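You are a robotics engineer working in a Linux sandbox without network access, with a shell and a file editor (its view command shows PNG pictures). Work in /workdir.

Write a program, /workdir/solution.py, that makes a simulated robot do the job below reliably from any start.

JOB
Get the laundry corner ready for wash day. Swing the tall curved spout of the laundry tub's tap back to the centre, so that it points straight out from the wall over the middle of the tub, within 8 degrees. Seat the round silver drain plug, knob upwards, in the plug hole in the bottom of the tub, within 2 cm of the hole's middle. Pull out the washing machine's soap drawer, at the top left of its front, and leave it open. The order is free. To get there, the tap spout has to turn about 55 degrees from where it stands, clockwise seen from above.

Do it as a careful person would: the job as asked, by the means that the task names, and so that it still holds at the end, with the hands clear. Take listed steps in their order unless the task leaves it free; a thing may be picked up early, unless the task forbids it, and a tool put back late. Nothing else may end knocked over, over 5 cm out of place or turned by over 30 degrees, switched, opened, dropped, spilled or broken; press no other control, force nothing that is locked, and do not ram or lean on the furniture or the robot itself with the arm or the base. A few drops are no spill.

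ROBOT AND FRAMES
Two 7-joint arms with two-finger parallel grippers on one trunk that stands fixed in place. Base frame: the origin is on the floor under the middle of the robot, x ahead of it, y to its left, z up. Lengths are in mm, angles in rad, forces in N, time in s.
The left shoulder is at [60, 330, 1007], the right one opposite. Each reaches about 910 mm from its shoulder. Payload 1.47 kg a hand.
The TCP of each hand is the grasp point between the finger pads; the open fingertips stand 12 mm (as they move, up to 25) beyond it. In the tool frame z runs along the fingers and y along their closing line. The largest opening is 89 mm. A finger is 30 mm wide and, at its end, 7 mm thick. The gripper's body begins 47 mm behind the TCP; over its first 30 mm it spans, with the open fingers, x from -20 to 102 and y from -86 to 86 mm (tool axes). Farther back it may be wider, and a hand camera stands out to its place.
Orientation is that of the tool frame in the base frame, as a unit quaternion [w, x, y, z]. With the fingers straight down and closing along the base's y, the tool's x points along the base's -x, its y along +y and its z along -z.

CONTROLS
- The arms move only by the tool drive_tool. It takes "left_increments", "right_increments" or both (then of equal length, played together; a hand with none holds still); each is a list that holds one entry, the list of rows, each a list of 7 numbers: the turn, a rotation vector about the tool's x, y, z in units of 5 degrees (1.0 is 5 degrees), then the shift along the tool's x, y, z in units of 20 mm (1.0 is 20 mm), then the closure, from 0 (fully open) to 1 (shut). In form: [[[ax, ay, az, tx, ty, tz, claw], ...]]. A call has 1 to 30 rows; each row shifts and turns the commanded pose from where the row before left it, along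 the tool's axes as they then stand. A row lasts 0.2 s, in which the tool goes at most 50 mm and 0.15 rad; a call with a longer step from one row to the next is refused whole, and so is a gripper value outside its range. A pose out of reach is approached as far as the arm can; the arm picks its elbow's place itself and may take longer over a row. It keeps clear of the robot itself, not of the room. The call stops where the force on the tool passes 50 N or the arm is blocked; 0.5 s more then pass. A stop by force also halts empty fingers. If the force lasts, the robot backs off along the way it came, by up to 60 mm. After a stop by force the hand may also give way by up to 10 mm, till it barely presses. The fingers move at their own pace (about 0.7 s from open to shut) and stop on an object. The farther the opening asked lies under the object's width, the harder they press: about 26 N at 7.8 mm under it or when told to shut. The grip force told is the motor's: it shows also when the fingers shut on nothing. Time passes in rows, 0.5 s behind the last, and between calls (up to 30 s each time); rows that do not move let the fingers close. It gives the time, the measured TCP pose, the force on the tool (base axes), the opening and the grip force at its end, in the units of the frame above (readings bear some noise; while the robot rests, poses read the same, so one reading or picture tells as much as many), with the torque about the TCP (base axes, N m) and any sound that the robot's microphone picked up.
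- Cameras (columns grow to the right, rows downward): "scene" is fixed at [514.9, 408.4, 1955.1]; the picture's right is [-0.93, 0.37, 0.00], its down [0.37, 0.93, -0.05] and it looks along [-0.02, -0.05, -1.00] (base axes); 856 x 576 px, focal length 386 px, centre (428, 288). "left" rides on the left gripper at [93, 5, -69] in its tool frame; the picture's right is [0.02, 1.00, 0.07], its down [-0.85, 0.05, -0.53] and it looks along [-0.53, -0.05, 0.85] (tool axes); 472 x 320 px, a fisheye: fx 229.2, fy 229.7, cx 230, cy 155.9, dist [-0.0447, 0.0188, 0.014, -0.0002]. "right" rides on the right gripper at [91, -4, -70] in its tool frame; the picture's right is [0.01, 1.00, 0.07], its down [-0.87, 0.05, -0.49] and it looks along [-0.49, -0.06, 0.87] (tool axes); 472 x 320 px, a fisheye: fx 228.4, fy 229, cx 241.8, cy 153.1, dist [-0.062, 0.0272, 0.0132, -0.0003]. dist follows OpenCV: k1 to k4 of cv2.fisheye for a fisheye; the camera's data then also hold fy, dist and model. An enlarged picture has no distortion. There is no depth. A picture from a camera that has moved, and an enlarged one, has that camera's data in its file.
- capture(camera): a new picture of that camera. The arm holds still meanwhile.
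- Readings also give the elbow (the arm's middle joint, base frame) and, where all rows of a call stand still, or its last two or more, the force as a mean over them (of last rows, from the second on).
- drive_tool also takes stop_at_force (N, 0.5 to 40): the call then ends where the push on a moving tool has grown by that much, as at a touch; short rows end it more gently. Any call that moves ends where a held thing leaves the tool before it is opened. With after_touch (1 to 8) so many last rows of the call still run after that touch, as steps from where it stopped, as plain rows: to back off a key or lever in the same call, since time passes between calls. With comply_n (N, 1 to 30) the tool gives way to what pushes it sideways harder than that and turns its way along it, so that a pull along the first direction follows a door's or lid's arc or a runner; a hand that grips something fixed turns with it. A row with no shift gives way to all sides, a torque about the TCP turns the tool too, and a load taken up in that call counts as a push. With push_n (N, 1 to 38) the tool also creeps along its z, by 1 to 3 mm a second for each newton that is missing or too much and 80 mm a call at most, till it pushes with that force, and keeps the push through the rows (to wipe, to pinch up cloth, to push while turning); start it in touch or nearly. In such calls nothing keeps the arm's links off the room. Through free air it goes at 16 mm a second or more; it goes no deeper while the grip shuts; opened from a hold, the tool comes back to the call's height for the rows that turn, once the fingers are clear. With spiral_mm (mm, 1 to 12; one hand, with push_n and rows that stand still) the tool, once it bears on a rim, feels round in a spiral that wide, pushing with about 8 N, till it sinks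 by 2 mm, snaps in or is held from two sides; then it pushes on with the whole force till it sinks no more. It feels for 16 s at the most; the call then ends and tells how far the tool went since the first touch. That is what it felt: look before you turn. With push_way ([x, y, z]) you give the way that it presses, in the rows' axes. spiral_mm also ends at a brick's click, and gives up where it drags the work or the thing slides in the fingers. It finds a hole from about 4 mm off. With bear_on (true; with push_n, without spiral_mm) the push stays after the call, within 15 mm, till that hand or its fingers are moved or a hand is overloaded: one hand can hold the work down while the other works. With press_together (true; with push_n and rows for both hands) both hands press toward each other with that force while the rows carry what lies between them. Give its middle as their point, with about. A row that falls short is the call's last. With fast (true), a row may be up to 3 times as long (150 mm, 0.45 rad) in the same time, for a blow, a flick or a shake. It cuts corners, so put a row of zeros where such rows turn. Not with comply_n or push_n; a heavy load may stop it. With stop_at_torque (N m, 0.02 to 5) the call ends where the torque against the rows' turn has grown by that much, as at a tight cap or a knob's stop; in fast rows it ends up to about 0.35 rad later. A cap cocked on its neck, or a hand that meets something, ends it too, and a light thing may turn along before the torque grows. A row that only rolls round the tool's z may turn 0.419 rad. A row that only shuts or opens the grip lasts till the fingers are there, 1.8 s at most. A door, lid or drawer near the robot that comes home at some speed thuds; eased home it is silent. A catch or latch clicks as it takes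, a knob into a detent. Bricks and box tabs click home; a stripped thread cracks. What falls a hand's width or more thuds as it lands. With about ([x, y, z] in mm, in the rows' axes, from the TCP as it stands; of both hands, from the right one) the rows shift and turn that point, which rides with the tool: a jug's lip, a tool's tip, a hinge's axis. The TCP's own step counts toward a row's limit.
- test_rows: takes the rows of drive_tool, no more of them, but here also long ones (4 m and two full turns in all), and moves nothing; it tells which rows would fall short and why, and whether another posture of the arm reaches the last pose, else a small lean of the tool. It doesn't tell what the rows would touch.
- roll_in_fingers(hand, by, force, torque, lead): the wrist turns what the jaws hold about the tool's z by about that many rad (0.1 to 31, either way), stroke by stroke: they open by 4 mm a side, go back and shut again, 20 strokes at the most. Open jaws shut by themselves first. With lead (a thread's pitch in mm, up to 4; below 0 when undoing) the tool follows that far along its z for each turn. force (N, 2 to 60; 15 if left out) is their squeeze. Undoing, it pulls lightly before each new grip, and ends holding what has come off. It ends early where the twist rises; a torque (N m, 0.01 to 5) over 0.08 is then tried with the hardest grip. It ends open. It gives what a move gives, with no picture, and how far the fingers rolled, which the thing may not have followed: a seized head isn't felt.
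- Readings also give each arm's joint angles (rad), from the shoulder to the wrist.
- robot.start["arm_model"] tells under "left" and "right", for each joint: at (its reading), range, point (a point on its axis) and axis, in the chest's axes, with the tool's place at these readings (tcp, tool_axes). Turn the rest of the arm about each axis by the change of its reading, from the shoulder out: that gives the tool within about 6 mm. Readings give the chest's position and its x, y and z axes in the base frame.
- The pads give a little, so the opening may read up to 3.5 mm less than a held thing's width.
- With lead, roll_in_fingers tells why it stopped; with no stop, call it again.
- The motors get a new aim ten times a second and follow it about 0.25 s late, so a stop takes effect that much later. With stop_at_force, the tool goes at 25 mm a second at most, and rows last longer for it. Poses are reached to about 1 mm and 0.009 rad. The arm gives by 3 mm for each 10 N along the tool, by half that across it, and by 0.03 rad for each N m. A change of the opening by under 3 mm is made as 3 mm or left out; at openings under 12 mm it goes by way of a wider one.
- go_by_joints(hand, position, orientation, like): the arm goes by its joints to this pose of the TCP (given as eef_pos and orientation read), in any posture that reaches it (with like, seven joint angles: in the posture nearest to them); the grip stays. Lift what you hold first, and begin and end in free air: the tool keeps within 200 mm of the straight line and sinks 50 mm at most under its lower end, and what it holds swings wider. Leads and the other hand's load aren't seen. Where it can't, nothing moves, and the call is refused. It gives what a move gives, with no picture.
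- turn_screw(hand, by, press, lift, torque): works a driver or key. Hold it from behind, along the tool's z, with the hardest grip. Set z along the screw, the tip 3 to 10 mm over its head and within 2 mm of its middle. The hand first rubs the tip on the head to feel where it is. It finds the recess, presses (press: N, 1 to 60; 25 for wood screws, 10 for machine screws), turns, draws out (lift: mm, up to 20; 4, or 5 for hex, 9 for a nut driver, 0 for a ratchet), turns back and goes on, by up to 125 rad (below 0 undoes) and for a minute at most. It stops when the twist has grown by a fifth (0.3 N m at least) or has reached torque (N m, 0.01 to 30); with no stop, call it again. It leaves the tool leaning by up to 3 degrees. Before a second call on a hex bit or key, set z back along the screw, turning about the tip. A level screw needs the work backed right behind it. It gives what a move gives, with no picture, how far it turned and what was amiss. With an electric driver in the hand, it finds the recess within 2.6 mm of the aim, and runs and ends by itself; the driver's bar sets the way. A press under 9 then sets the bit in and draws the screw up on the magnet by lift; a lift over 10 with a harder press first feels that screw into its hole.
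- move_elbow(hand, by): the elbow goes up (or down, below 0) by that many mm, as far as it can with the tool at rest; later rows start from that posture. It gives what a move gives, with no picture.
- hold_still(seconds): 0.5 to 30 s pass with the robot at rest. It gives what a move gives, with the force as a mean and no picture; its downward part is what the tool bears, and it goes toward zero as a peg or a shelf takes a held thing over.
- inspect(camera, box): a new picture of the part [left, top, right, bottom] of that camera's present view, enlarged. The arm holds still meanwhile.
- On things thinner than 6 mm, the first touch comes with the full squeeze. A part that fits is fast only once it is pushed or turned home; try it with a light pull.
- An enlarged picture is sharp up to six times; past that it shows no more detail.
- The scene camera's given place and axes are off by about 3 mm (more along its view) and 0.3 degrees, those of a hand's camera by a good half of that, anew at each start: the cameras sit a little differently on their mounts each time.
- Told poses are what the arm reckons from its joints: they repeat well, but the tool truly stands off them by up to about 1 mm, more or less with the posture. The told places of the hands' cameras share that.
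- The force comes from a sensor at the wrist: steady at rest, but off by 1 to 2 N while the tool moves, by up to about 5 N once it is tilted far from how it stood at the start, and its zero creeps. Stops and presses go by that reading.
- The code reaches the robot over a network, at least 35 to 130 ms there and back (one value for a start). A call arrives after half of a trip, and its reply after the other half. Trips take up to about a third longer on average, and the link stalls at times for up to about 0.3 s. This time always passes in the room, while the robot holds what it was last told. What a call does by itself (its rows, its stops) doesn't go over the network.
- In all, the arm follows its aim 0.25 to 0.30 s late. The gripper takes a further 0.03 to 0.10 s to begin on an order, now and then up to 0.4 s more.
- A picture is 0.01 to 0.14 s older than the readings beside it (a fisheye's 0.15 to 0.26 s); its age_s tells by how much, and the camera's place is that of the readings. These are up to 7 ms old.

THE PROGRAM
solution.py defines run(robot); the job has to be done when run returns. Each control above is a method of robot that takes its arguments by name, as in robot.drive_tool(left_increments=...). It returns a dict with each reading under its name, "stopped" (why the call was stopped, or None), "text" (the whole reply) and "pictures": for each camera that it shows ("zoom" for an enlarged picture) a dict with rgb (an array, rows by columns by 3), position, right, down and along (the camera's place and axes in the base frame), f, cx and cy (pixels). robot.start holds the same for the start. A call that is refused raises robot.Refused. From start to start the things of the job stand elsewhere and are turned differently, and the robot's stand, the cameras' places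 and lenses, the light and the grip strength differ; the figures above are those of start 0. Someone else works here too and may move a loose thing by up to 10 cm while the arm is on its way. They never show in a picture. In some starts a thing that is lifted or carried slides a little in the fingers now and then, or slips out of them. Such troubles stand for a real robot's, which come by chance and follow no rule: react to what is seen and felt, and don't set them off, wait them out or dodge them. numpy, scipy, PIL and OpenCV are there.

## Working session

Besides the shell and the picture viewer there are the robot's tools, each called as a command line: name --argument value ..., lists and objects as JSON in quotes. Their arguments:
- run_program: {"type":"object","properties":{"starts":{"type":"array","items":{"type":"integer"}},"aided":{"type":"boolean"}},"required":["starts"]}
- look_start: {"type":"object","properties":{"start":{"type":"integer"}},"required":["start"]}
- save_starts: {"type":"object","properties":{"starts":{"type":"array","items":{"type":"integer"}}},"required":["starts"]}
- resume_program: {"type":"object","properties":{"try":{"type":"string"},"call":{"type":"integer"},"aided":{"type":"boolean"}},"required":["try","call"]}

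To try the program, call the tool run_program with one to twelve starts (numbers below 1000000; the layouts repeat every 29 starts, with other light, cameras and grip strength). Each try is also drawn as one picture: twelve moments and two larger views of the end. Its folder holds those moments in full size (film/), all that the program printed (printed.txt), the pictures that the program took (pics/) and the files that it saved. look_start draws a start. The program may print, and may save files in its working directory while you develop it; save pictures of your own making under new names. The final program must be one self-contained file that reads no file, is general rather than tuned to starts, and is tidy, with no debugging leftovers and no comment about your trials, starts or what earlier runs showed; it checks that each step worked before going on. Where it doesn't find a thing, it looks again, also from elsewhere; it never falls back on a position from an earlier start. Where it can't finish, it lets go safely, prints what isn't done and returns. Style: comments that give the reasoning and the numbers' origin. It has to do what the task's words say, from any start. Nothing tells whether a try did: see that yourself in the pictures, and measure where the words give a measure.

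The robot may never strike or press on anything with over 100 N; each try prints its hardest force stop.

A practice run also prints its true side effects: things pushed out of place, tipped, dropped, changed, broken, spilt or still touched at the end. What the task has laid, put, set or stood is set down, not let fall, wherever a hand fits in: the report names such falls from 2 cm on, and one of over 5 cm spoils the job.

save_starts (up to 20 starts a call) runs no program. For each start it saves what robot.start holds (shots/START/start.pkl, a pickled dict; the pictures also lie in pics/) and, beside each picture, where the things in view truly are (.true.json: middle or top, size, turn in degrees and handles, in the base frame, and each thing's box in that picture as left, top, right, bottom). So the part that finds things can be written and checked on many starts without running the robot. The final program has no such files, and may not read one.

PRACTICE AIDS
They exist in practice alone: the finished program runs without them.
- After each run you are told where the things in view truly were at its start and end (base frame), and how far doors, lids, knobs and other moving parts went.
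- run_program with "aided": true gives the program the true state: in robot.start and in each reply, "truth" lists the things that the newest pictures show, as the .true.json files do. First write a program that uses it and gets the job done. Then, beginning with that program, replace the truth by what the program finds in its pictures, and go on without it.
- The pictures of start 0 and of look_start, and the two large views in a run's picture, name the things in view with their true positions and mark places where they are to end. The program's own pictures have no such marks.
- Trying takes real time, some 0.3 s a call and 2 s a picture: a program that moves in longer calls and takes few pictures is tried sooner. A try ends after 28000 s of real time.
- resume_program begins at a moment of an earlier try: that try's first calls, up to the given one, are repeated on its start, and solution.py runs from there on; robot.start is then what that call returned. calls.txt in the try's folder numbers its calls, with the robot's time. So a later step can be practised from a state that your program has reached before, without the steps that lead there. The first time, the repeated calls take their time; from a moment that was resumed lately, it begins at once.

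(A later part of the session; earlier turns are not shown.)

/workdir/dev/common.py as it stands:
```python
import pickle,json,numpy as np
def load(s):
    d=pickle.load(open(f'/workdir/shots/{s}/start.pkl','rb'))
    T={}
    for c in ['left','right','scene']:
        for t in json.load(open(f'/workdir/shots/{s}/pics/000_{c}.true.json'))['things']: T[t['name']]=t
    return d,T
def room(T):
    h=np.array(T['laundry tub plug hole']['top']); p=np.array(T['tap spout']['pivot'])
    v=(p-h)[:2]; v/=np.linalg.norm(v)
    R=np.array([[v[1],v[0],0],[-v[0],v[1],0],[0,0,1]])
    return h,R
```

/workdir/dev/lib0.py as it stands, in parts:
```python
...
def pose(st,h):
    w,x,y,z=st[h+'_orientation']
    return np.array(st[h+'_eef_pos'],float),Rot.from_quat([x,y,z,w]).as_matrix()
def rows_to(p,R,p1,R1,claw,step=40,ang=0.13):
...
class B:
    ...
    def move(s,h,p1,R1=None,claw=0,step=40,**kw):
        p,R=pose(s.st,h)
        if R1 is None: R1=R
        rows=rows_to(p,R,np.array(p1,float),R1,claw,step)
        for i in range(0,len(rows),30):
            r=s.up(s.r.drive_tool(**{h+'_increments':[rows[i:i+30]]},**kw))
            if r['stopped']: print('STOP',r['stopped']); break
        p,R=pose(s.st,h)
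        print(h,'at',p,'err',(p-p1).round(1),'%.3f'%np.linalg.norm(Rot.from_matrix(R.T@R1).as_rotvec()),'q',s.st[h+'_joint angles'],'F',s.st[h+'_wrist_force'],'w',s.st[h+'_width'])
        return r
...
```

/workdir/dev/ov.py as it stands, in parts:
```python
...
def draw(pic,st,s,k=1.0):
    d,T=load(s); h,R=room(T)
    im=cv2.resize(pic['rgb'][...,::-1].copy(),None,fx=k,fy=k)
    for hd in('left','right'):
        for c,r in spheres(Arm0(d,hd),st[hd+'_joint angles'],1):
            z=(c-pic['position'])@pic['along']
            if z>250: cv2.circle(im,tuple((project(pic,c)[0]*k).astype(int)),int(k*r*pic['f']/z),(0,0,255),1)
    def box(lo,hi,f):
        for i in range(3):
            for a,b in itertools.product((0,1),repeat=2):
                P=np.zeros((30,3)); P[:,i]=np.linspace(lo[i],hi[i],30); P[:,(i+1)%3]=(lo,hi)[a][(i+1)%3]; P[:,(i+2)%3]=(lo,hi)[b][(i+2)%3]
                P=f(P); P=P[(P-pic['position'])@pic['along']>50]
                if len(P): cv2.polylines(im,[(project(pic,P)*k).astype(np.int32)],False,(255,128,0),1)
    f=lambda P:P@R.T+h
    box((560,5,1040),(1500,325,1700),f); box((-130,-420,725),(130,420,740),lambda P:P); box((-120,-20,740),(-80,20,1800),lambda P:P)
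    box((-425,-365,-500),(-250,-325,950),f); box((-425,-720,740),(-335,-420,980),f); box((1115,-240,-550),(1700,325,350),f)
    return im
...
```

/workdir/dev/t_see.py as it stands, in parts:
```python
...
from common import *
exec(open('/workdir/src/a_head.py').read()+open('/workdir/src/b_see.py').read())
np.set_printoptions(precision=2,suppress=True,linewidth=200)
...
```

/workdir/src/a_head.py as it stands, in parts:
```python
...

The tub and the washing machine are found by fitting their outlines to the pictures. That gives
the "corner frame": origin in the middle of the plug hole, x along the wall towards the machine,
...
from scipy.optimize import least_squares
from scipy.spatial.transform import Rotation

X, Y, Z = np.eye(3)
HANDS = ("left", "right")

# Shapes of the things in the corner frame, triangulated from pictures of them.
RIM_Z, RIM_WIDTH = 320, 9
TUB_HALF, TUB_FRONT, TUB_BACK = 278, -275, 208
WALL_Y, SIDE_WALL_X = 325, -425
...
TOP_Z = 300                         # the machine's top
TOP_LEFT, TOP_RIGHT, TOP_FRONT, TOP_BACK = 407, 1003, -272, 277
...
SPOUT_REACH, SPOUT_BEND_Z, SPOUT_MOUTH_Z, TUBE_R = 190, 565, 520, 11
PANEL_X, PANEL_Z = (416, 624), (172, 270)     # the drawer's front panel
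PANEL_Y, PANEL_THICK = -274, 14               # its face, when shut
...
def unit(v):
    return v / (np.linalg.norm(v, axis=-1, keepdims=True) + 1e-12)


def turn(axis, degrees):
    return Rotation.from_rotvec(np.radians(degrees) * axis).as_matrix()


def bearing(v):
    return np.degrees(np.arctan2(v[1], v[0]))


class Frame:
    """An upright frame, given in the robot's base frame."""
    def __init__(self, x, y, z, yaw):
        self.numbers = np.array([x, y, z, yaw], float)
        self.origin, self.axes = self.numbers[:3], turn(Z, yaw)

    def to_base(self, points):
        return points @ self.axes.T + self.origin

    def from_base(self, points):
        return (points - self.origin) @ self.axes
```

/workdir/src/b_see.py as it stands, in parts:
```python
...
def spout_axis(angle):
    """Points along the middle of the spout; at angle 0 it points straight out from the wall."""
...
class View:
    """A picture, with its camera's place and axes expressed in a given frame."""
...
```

```bash
cd /workdir && cat > src/c_arm.py <<'E'
# ---------------------------------------------------------------- the arms and the room

# Balls that cover the left arm's silhouette (the right one is its mirror image), with all
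# joints at zero: link, x, y, z from the shoulder, radius.
ARM_BALLS = np.array([
    (0, 0, 0, -225, 63), (0, 0, 0, -150, 50), (1, 0, 0, -85, 48), (1, 0, -75, -70, 50),
    (1, 0, -75, 0, 50), (2, 0, 5, 0, 52), (2, 0, 0, 70, 48), (2, 0, 0, 130, 48),
    (3, 10, -20, 200, 46), (3, 35, -20, 255, 44), (3, 52, 0, 293, 48), (4, 52, 85, 293, 50),
    (4, 15, 90, 335, 44), (4, -22, 85, 378, 48), (4, -25, 20, 378, 48), (4, -25, 0, 385, 46),
    (4, -25, 0, 430, 44), (5, -25, 0, 480, 44), (5, -25, 25, 530, 38), (5, -25, 60, 580, 36),
    (5, -25, 60, 635, 42), (6, -25, 0, 635, 44), (6, -60, -10, 628, 44), (6, -98, 0, 618, 46),
    (6, -101, 0, 670, 42)], float)
# The same for the hand, in the tool frame: flange, body, camera and, last, the fingers.
HAND_BALLS = np.array([
    (0, 0, -165, 40), (0, 0, -130, 38), (0, 28, -92, 28), (0, -28, -92, 28), (0, 55, -60, 24),
    (0, -55, -60, 24), (50, 0, -97, 16), (93, 0, -74, 24),
    (0, 62, -35, 24), (0, -62, -35, 24), (0, 45, 3, 20), (0, -45, 3, 20), (0, 0, 8, 20)], float)
FINGER_BALLS = 5
FINGERTIP, FINGER_HALF = 25, 15     # beyond the TCP when nearly shut; half a finger's width
# The arm picks its own elbow, so its links get more room than the hand, whose place is exact.
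ARM_ROOM, HAND_ROOM = 20, 6
STRETCHED = 0.45    # the elbow's angle is 0.40 at full stretch; below that it bends backwards

WALLS = 25          # the tub's sides lean in by this much towards its floor
ROOM_BOXES = np.array([
    [(-900, WALL_Y, -600), (2000, 900, 2000)],
    [(-900, -2000, -600), (SIDE_WALL_X, 900, 2000)],
    [(1110, -2000, -600), (2000, 900, 2000)],                       # counter and shelves
    [(450, -20, 1055), (2000, 900, 2000)],                          # wall cabinet
    [(SIDE_WALL_X, -740, 730), (-335, -410, 1000)],                 # fuse box
    [(SIDE_WALL_X, -370, -600), (-360, -325, 950)],                 # broom
    [(810, 230, 300), (930, WALL_Y, 580)],                          # the machine's water valve
    [(-95, 240, RIM_Z), (95, WALL_Y, 450)],                         # hot and cold taps
    [(TOP_LEFT, TOP_FRONT, -600), (TOP_RIGHT, TOP_BACK, TOP_Z)],
    [(470, -330, -400), (980, TOP_FRONT, 115)],                     # its door
    [(670, -305, 195), (740, TOP_FRONT, 260)],                      # its dial
    [(-TUB_HALF, TUB_FRONT, -600), (TUB_HALF, WALL_Y, 0)],          # the tub's floor and sides
    [(-TUB_HALF, TUB_FRONT, 0), (WALLS - TUB_HALF, WALL_Y, RIM_Z)],
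    [(TUB_HALF - WALLS, TUB_FRONT, 0), (TUB_HALF, WALL_Y, RIM_Z)],
    [(-TUB_HALF, TUB_FRONT, 0), (TUB_HALF, TUB_FRONT + WALLS, RIM_Z / 2)],
    [(-TUB_HALF, TUB_FRONT, 0), (TUB_HALF, TUB_FRONT + WALLS / 2, RIM_Z)],
    [(-TUB_HALF, TUB_BACK - WALLS, 0), (TUB_HALF, WALL_Y, RIM_Z)]], float)
TRUNK_BOXES = np.array([[(-130, -465, 700), (190, 465, 740)],       # base frame: plate, column
                        [(-110, -110, 0), (110, 110, 700)],
                        [(-125, -25, 740), (-75, 25, 2000)]], float)    # and mast


def box_distance(points, boxes):
    nearest = np.inf
    for low, high in boxes:
        gap = np.maximum(np.maximum(low - points, points - high), 0)
        nearest = np.minimum(nearest, np.einsum("...i,...i", gap, gap))
    return np.sqrt(nearest)


def ball_distance(points, balls):
    flat = (cdist(points.reshape(-1, 3), balls[:, :3]) - balls[:, 3]).min(axis=1)
    return flat.reshape(points.shape[:-1])


def pose(position, z, x):
    """A tool pose as a 4 x 4 matrix, from where the fingers point (z) and the camera's side (x)."""
    z = unit(z)
    x = unit(x - z * (x @ z))
    matrix = np.eye(4)
    matrix[:3] = np.c_[x, np.cross(z, x), z, position]
    return matrix


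def shifted(tool, by):
    result = tool.copy()
    result[:3, 3] += by
    return result


def backed(tool, distance):
    return shifted(tool, -distance * tool[:3, 2])


def turned(tool, about, degrees):
    """The pose turned round the upright through a point."""
    result = tool.copy()
    result[:3] = turn(Z, degrees) @ shifted(tool, -about)[:3]
    return shifted(result, about)


def between(a, b, count):
    """Evenly spaced poses after a, up to b."""
    twist = Rotation.from_matrix(a[:3, :3].T @ b[:3, :3]).as_rotvec()
    shares = np.arange(1, count + 1)[:, None] / count
    poses = np.tile(a, (count, 1, 1))
    poses[:, :3, :3] = a[:3, :3] @ Rotation.from_rotvec(shares * twist).as_matrix()
    poses[:, :3, 3] += shares * (b - a)[:3, 3]
    return list(poses)


def finely(poses, step, angle):
    """The way through these poses, without the first, in steps of at most so many mm and rad."""
    way = []
    for a, b in zip(poses, poses[1:]):
        twist = Rotation.from_matrix(a[:3, :3].T @ b[:3, :3]).magnitude()
        way += between(a, b, int(max(np.linalg.norm((b - a)[:3, 3]) / step, twist / angle)) + 1)
    return way


class Arm:
    """One arm's kinematics in the base frame, for many postures (rows of joint angles) at once."""

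    def __init__(self, start, hand):
        model, chest = start["arm_model"][hand], np.array(start["chest position"])
        self.low, self.high = np.array(model["range"]).T
        self.low[3] = STRETCHED
        self.points, self.axes = np.array(model["point"]) + chest, unit(np.array(model["axis"]))
        x, _, z = np.array(model["tool_axes"])
        self.tool = pose(np.array(model["tcp"]) + chest, z, x)
        # Turning every joint back by its reading gives the arm with all joints at zero.
        links, points, axes = self.links(-np.array([model["at"]]))
        self.points, self.axes, self.tool = points[0], axes[0], links[0, 7] @ self.tool
        self.shoulder = self.points[0]
        mirror = [1, 1 if hand == "left" else -1, 1]
        self.centres = np.vstack([self.shoulder + ARM_BALLS[:, 1:4] * mirror,
                                  HAND_BALLS[:, :3] @ self.tool[:3, :3].T + self.tool[:3, 3]])
        self.owners = np.r_[ARM_BALLS[:, 0], np.full(len(HAND_BALLS), 7)].astype(int)
        self.radii = np.r_[ARM_BALLS[:, 4], HAND_BALLS[:, 3]]

    def links(self, q):
        """How each link has moved from zero, and each joint's point and axis."""
        links = np.tile(np.eye(4), (len(q), 8, 1, 1))
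        for i, (point, axis) in enumerate(zip(self.points, self.axes)):
            cross, angle = np.cross(np.eye(3), axis), q[:, i, None, None]
            change = np.sin(angle) * cross + (1 - np.cos(angle)) * (cross @ cross)
            links[:, i + 1, :3, :3] += change
            links[:, i + 1, :3, 3] -= change @ point
            links[:, i + 1] = links[:, i] @ links[:, i + 1]
        turns = links[:, :7, :3, :3]
        return (links, np.einsum("njab,jb->nja", turns, self.points) + links[:, :7, :3, 3],
                np.einsum("njab,jb->nja", turns, self.axes))

    def tools(self, q):
        return self.links(q)[0][:, 7] @ self.tool

    def balls(self, q):
        links = self.links(q)[0][:, self.owners]
        return np.einsum("njab,jb->nja", links[..., :3, :3], self.centres) + links[..., :3, 3]

    def reach(self, q, goals, rounds):
        """Postures near q with the tool at the goals (damped least squares), and which got there."""
        lever = 250     # mm that weigh as much as a radian: about the hand's length
        for remaining in range(rounds, -1, -1):
            links, points, axes = self.links(q)
            tools = links[:, 7] @ self.tool
            twist = goals[:, :3, :3] @ tools[:, :3, :3].transpose(0, 2, 1)
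            sine = (twist - twist.transpose(0, 2, 1))[:, [2, 0, 1], [1, 2, 0]]
            angle = np.arctan2(np.linalg.norm(sine, axis=1), np.einsum("nii->n", twist) - 1)
            error = np.hstack([(goals - tools)[:, :3, 3] / lever, unit(sine) * angle[:, None]])
            if not remaining:
                return q, np.linalg.norm(error, axis=1) < 1 / lever
            rates = np.dstack([np.cross(axes, tools[:, None, :3, 3] - points) / lever, axes])
            square = rates.transpose(0, 2, 1) @ rates + 1e-3 * np.eye(6)
            step = (rates @ np.linalg.solve(square, error[..., None]))[..., 0]
            step /= np.maximum(1, 2 * abs(step).max(axis=1, keepdims=True))
            q = np.clip(q + step, self.low, self.high)


class Trouble(Exception):
    """A step can't go on as planned."""


E
cat > src/d_body.py <<'E'
class Body:
    """The robot with its newest readings, moved and looking in the corner frame."""

    def __init__(self, robot):
        self.robot, self.readings = robot, dict(robot.start)
        self.arms = {hand: Arm(robot.start, hand) for hand in HANDS}
        self.frame = Frame(0, 0, 0, 0)
        self.closure = dict.fromkeys(HANDS, 0.0)
        self.first_joints = {hand: self.joints(hand) for hand in HANDS}
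        self.first_tool = {hand: self.tool(hand) for hand in HANDS}
        self.first_view = {camera: View(picture, self.frame)
                           for camera, picture in robot.start["pictures"].items()}
        self.random = np.random.default_rng(0)
        # What can change in the room, kept up to date by the steps.
        self.spout, self.drawer, self.loose = 0.0, 0.0, np.zeros((0, 4))

    def joints(self, hand):
        return np.array(self.readings[hand + "_joint angles"], float)

    def width(self, hand):
        return self.readings[hand + "_width"]

    def shoulder(self, hand):
        return self.frame.from_base(self.arms[hand].shoulder)

    def tool(self, hand):
        x, _, z = Rotation.from_quat(np.roll(self.readings[hand + "_orientation"], -1)).as_matrix().T
        return np.linalg.inv(self.frame.matrix) @ pose(self.readings[hand + "_eef_pos"], z, x)

    # ---- planning

    def spare_room(self, hand, q, fingers=True):
        """For each posture, how much more room the arm has than it needs."""
        arm, other = self.arms[hand], HANDS[hand == "left"]
        used = slice(2, None if fingers else -FINGER_BALLS)     # the first two balls never move
        everything = arm.balls(q)
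        centres, radii, owners = everything[:, used], arm.radii[used], arm.owners[used]
        here = self.frame.from_base(centres)
        drawer = [[(PANEL_X[0], PANEL_Y - self.drawer, PANEL_Z[0]),
                   (PANEL_X[1], PANEL_Y, PANEL_Z[1])]]
        spout = spout_axis(self.spout)[::2]
        other_arm = self.frame.from_base(self.arms[other].balls(self.joints(other)[None])[0])
        balls = np.vstack([self.loose, np.c_[spout, np.full(len(spout), TUBE_R + 3)],
                           np.c_[other_arm, arm.radii + ARM_ROOM]])
        room = np.minimum(box_distance(here, np.vstack([ROOM_BOXES, drawer])),
                          ball_distance(here, balls))
        # The robot swerves near its own parts, so they get a wider berth.
        room = np.minimum(room, box_distance(centres, TRUNK_BOXES) - 10)
        inner, outer = arm.owners <= 2, owners >= 5
        gaps = np.linalg.norm(centres[:, outer, None] - everything[:, None, inner], axis=3)
        room[:, outer] = np.minimum(room[:, outer], (gaps - arm.radii[inner]).min(axis=2) - 10)
        return (room - radii - np.where(owners == 7, HAND_ROOM, ARM_ROOM)).min(axis=1)

    def rehearse(self, hand, q, ways):
        """Follow each way from its posture: a merit for each, -inf where that can't be done."""
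        arm, goals = self.arms[hand], self.frame.matrix @ ways
        alive, worst = np.arange(len(q)), np.full((len(q), 3), np.inf)
        for k in range(ways.shape[1]):
            after, there = arm.reach(q, goals[alive, k], 6)
            room = self.spare_room(hand, after, fingers=False)
            play = np.minimum(after - arm.low, arm.high - after)
            play[:, 3] += 0.1       # STRETCHED is no stop
            jump = abs(after - q).max(axis=1)
            worst[alive] = np.minimum(worst[alive], np.c_[room, play.min(axis=1), -jump])
            good = there & (room > 0) & (play.min(axis=1) > 0.08) & (jump < 0.8)
            q, alive = after[good], alive[good]
            if not len(alive):
                break
        # Room counts up to 35 mm and play in the joints up to 0.5 rad; fast joints count against.
        merit = np.full(len(ways), -np.inf)
        merit[alive] = np.minimum(worst[alive], [35, 0.5, 0]) @ [1, 40, 20]
        return merit

    def options(self, hand, ways, costs=0, seeds=8):
        """The ways (equally long lists of poses) that the arm can follow, best first.

        Each is given as (index of the way, posture to begin it in, merit).
        """
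        arm, now, ways = self.arms[hand], self.joints(hand), np.array(ways)
        costs = np.broadcast_to(costs, len(ways))
        index = np.repeat(np.arange(len(ways)), seeds)
        first = self.frame.matrix @ ways[index, 0]
        # Seeds: the present posture, and elbow-up ones that face the goal, with any wrist.
        q = self.random.uniform([-0.8, 0, -1.2, 0.8, -2.5, -1, -2.5],
                                [0.8, 1.2, 1.2, 2.2, 2.5, 2, 2.5], (len(index), 7))
        q[1::2, 2::2] *= 0.2
        q[:, 0] += np.radians(bearing((first[:, :3, 3] - arm.shoulder).T)) * arm.axes[0, 2]
        q[::seeds] = now
        q, there = arm.reach(q, first, 45)
        q, index = q[there], index[there]
        if not len(q):
            return []
        merit = self.rehearse(hand, q, ways[index]) - costs[index]
        merit -= 3 * np.linalg.norm((q - now) * [1, 1, 1, 1, 1, 1, 0.5], axis=1)
        return [(index[i], q[i], merit[i]) for i in np.argsort(-merit) if np.isfinite(merit[i])]

    def route(self, hand, goal):
        """Postures with free straight joint moves between them, from here to the goal, or None."""
        arm, ends = self.arms[hand], np.array([self.joints(hand), goal])
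        at_ends = self.spare_room(hand, ends) - 3

        def free(a, b):
            q = np.linspace(a, b, int(abs(b - a).max() / 0.04) + 2)
            # Travel keeps 25 mm more room than work does, but for the last of the way to it.
            wanted = np.minimum(25, (at_ends + 40 * cdist(q, ends)).min(axis=1))
            return (self.spare_room(hand, q) >= wanted).all()

        if free(*ends):
            return [goal]
        # Two trees grow from the ends towards random postures until they see each other.
        trees = [[[ends[0]]], [[ends[1]]]]
        for attempt in range(600):
            mine, theirs = trees[attempt % 2], trees[1 - attempt % 2]
            aim = self.random.normal(ends.mean(axis=0), 0.3 + attempt / 300 + ends.std(axis=0) / 2)
            aim = np.clip(aim, arm.low + 0.1, arm.high - 0.1)
            branch = min(mine, key=lambda b: np.linalg.norm(b[-1] - aim))
            new = branch[-1] + (aim - branch[-1]) * self.random.uniform(0.2, 1)
            if free(branch[-1], new):
                mine.append(branch + [new])
                facing = min(theirs, key=lambda b: np.linalg.norm(b[-1] - new))
                if free(new, facing[-1]):
                    stops = (mine[-1] + facing[::-1])[::-1 if attempt % 2 else 1]
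                    for i in range(len(stops) - 2, 0, -1):
                        if free(stops[i - 1], stops[i + 1]):
                            del stops[i]
                    return stops[1:]
        return None

    # ---- moving

    def _note(self, reply):
        self.readings.update(reply)
        return reply["stopped"]

    def _swing(self, hand, goal):
        """A straight joint move, halved while its tool strays further than go_by_joints allows."""
        now = self.joints(hand)
        tools = self.arms[hand].tools(np.linspace(now, goal, 15))
        places = tools[:, :3, 3]
        stray = np.linalg.norm(places - np.linspace(places[0], places[-1], 15), axis=1).max()
        if stray > 150 or places[[0, -1], 2].min() - places[:, 2].min() > 35:
            self._swing(hand, (now + goal) / 2)
            self._swing(hand, goal)
        elif abs(goal - now).max() > 0.01:
            quaternion = np.roll(Rotation.from_matrix(tools[-1, :3, :3]).as_quat(), 1)
            stopped = self._note(self.robot.go_by_joints(
                hand=hand, position=places[-1].tolist(), orientation=quaternion.tolist(),
                like=goal.tolist()))
            if stopped:
                raise Trouble(f"the {hand} arm was stopped on its way ({stopped})")

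    def travel(self, hand, goal):
        """Go to a posture through free air; False if no way there is found."""
        stops = self.route(hand, goal)
        try:
            for stop in stops or []:
                self._swing(hand, stop)
        except self.robot.Refused:
            return False
        return stops is not None

    def begin(self, hand, options):
        """Go to the beginning of the best option that can be got to, and tell its way's index."""
        for index, q, _ in options[:6]:
            if self.travel(hand, q):
                return index
        raise Trouble(f"the {hand} arm finds no clear way there")

    def follow(self, hand, poses, step=30, **feel):
        """Drive the tool through the poses, step mm a row; gives why it was stopped, or None."""
        way = finely([self.tool(hand), *poses], step, min(0.14, step / 200))
        for part in (way[i:i + 30] for i in range(0, len(way), 30)):
            rows = []
            for a, b in zip([self.tool(hand), *part], part):
                change = np.linalg.inv(a) @ b
                twist = Rotation.from_matrix(change[:3, :3]).as_rotvec(degrees=True)
                rows.append(np.r_[twist / 5, change[:3, 3] / 20, self.closure[hand]].tolist())
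            stopped = self._note(self.robot.drive_tool(**{hand + "_increments": [rows]}, **feel))
            if stopped:
                return stopped
            if np.linalg.norm((self.tool(hand) - part[-1])[:3, 3]) > 15:
                return "it fell short"
        return None

    def move(self, hand, poses, step=30):
        """Like follow, for ways on which nothing should be met."""
        stopped = self.follow(hand, poses, step)
        if stopped:
            raise Trouble(f"the {hand} hand was stopped ({stopped})")

    def touch(self, hand, goal):
        """Creep towards the goal until something is felt: 4 N, twice the sensor's error."""
        return self.follow(hand, [goal], 2.5, stop_at_force=4)

    def grip(self, hand, opening):
        """Set the jaws' opening (0 to squeeze) and tell the width that they come to."""
        self.closure[hand] = max(0.0, 1 - opening / WIDE)
        rows = [[0] * 6 + [self.closure[hand]]] * 3     # the fingers may begin 0.5 s late
        self._note(self.robot.drive_tool(**{hand + "_increments": [rows]}))
        return self.width(hand)

    def park(self, hand):
        """Out of the other arm's way: the left arm as it began, the right one on its own side."""
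        if hand == "left" and self.travel(hand, self.first_joints[hand]):
            return
        ahead = self.frame.axes.T @ X
        outs = [turn(Z, a) @ ahead for a in ((-70, -55, -40) if hand == "right" else (0, 25, 50))]
        ways = [[pose(self.shoulder(hand) + 320 * out + 150 * Z, -Z, turn(Z, roll) @ out)]
                for out in outs for roll in range(-135, 136, 45)]
        self.begin(hand, self.options(hand, ways))

    # ---- looking

    def look(self, camera, points, margin=1.3):
        """An enlarged picture of the part of a camera's view that holds these points."""
        points, view = self.frame.to_base(points), self.first_view[camera]
        if camera in HANDS:     # take the points along with the hand to where its first view was
            back = self.first_tool[camera] @ np.linalg.inv(self.frame.matrix @ self.tool(camera))
            points = points @ back[:3, :3].T + back[:3, 3]
        pixels, size = view.pixels(points), np.array(view.rgb.shape[1::-1])
        half = np.minimum(np.maximum(margin * np.ptp(pixels, axis=0), size[1] / 6), size) / 2
        middle = np.clip((pixels.min(axis=0) + pixels.max(axis=0)) / 2, half, size - half)
        box = np.r_[middle - half, middle + half].round().astype(int).tolist()
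        return View(self.robot.inspect(camera=camera, box=box)["pictures"]["zoom"], self.frame)

    def aim(self, hand, target, eyes):
        """Bring the hand's camera to one of the eyes (the earlier the better), facing the target."""
        camera = (np.linalg.inv(self.first_tool[hand]) @ np.r_[self.first_view[hand].eye, 1])[:3]
        sight = pose(camera, turn(Y, -15) @ Z, X)   # this line of sight passes clear of the fingers
        rolls = range(15, 360, 30)
        ways = [[pose(eye, target - eye, turn(Z, roll) @ X) @ np.linalg.inv(sight)]
                for eye in eyes for roll in rolls]
        costs = np.repeat(8 * np.arange(len(eyes)), len(rolls))
        options = self.options(hand, ways, costs)
        self.begin(hand, [o for o in options[:60] if self.spare_room(hand, o[1][None])[0] > 10])


E
python3 - <<'E'
s=open('/workdir/src/a_head.py').read()
s=s.replace("from scipy.spatial.transform","from scipy.spatial.distance import cdist\nfrom scipy.spatial.transform")
s=s.replace('HANDS = ("left", "right")\n','HANDS = ("left", "right")\nWIDE = 89                           # the jaws\' largest opening\n')
s=s.replace("turn(Z, yaw)\n\n    def to_base","turn(Z, yaw)\n        self.matrix = np.r_[np.c_[self.axes, self.origin], [[0, 0, 0, 1]]]\n\n    def to_base")
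open('/workdir/src/a_head.py','w').write(s)
E
cat > dev/t_ik.py <<'E'
import sys,time; sys.path.insert(0,'/workdir/dev')
from common import *
exec(''.join(open('/workdir/src/'+f).read() for f in('a_head.py','b_see.py','c_arm.py','d_body.py')))
np.set_printoptions(precision=3,suppress=True,linewidth=200)
d,T=load(0)
for hand,qs in [('left',[d['left_joint angles'],[-0.319,0.319,-0.578,1.138,0.178,1.728,3.054],[-0.257,0.607,-0.504,1.955,0.438,0.695,2.869],[-0.232,0.346,-0.707,1.133,0.223,1.74,3.03]]),('right',[d['right_joint angles'],[0.836,-0.154,-0.035,2.173,-0.099,0.918,-3.054],[2.787,-1.29,-1.749,1.784,-1.325,1.342,-2.524],[2.841,-1.401,-1.895,1.745,-1.449,1.223,-2.505],[2.875,-0.962,-1.421,1.375,-0.984,1.805,-2.681]])]:
    a=Arm(d,hand); qs=np.array(qs); P=a.tools(qs)
    for i in range(len(qs)-1):
        q=qs[i:i+1]
        for g in finely([P[i],P[i+1]],40,.13): q,ok=a.reach(q,g[None],6)
        print(q[0],ok,qs[i+1],'elbow diff',np.linalg.norm(a.links(q)[1][0,3]-a.links(qs[i+1:i+2])[1][0,3]).round())
E
python3 dev/t_ik.py
```

```text
[-0.906  0.286  0.221  1.141 -0.059  1.717  3.054] [False] [-0.319  0.319 -0.578  1.138  0.178  1.728  3.054] elbow diff 39.0
[-0.297  0.594 -0.46   1.958  0.397  0.685  2.896] [ True] [-0.257  0.607 -0.504  1.955  0.438  0.695  2.869] elbow diff 7.0
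[-0.239  0.344 -0.696  1.133  0.219  1.739  3.032] [ True] [-0.232  0.346 -0.707  1.133  0.223  1.74   3.03 ] elbow diff 1.0
[ 0.853 -0.154 -0.051  2.173 -0.102  0.918 -3.052] [ True] [ 0.836 -0.154 -0.035  2.173 -0.099  0.918 -3.054] elbow diff 1.0
[ 0.42   0.566  0.263  1.88  -0.208  0.723 -3.054] [False] [ 2.787 -1.29  -1.749  1.784 -1.325  1.342 -2.524] elbow diff 233.0
[ 2.84  -1.405 -1.891  1.745 -1.453  1.227 -2.505] [ True] [ 2.841 -1.401 -1.895  1.745 -1.449  1.223 -2.505] elbow diff 1.0
[ 2.873 -0.952 -1.432  1.376 -0.972  1.797 -2.686] [ True] [ 2.875 -0.962 -1.421  1.375 -0.984  1.805 -2.681] elbow diff 2.0
```

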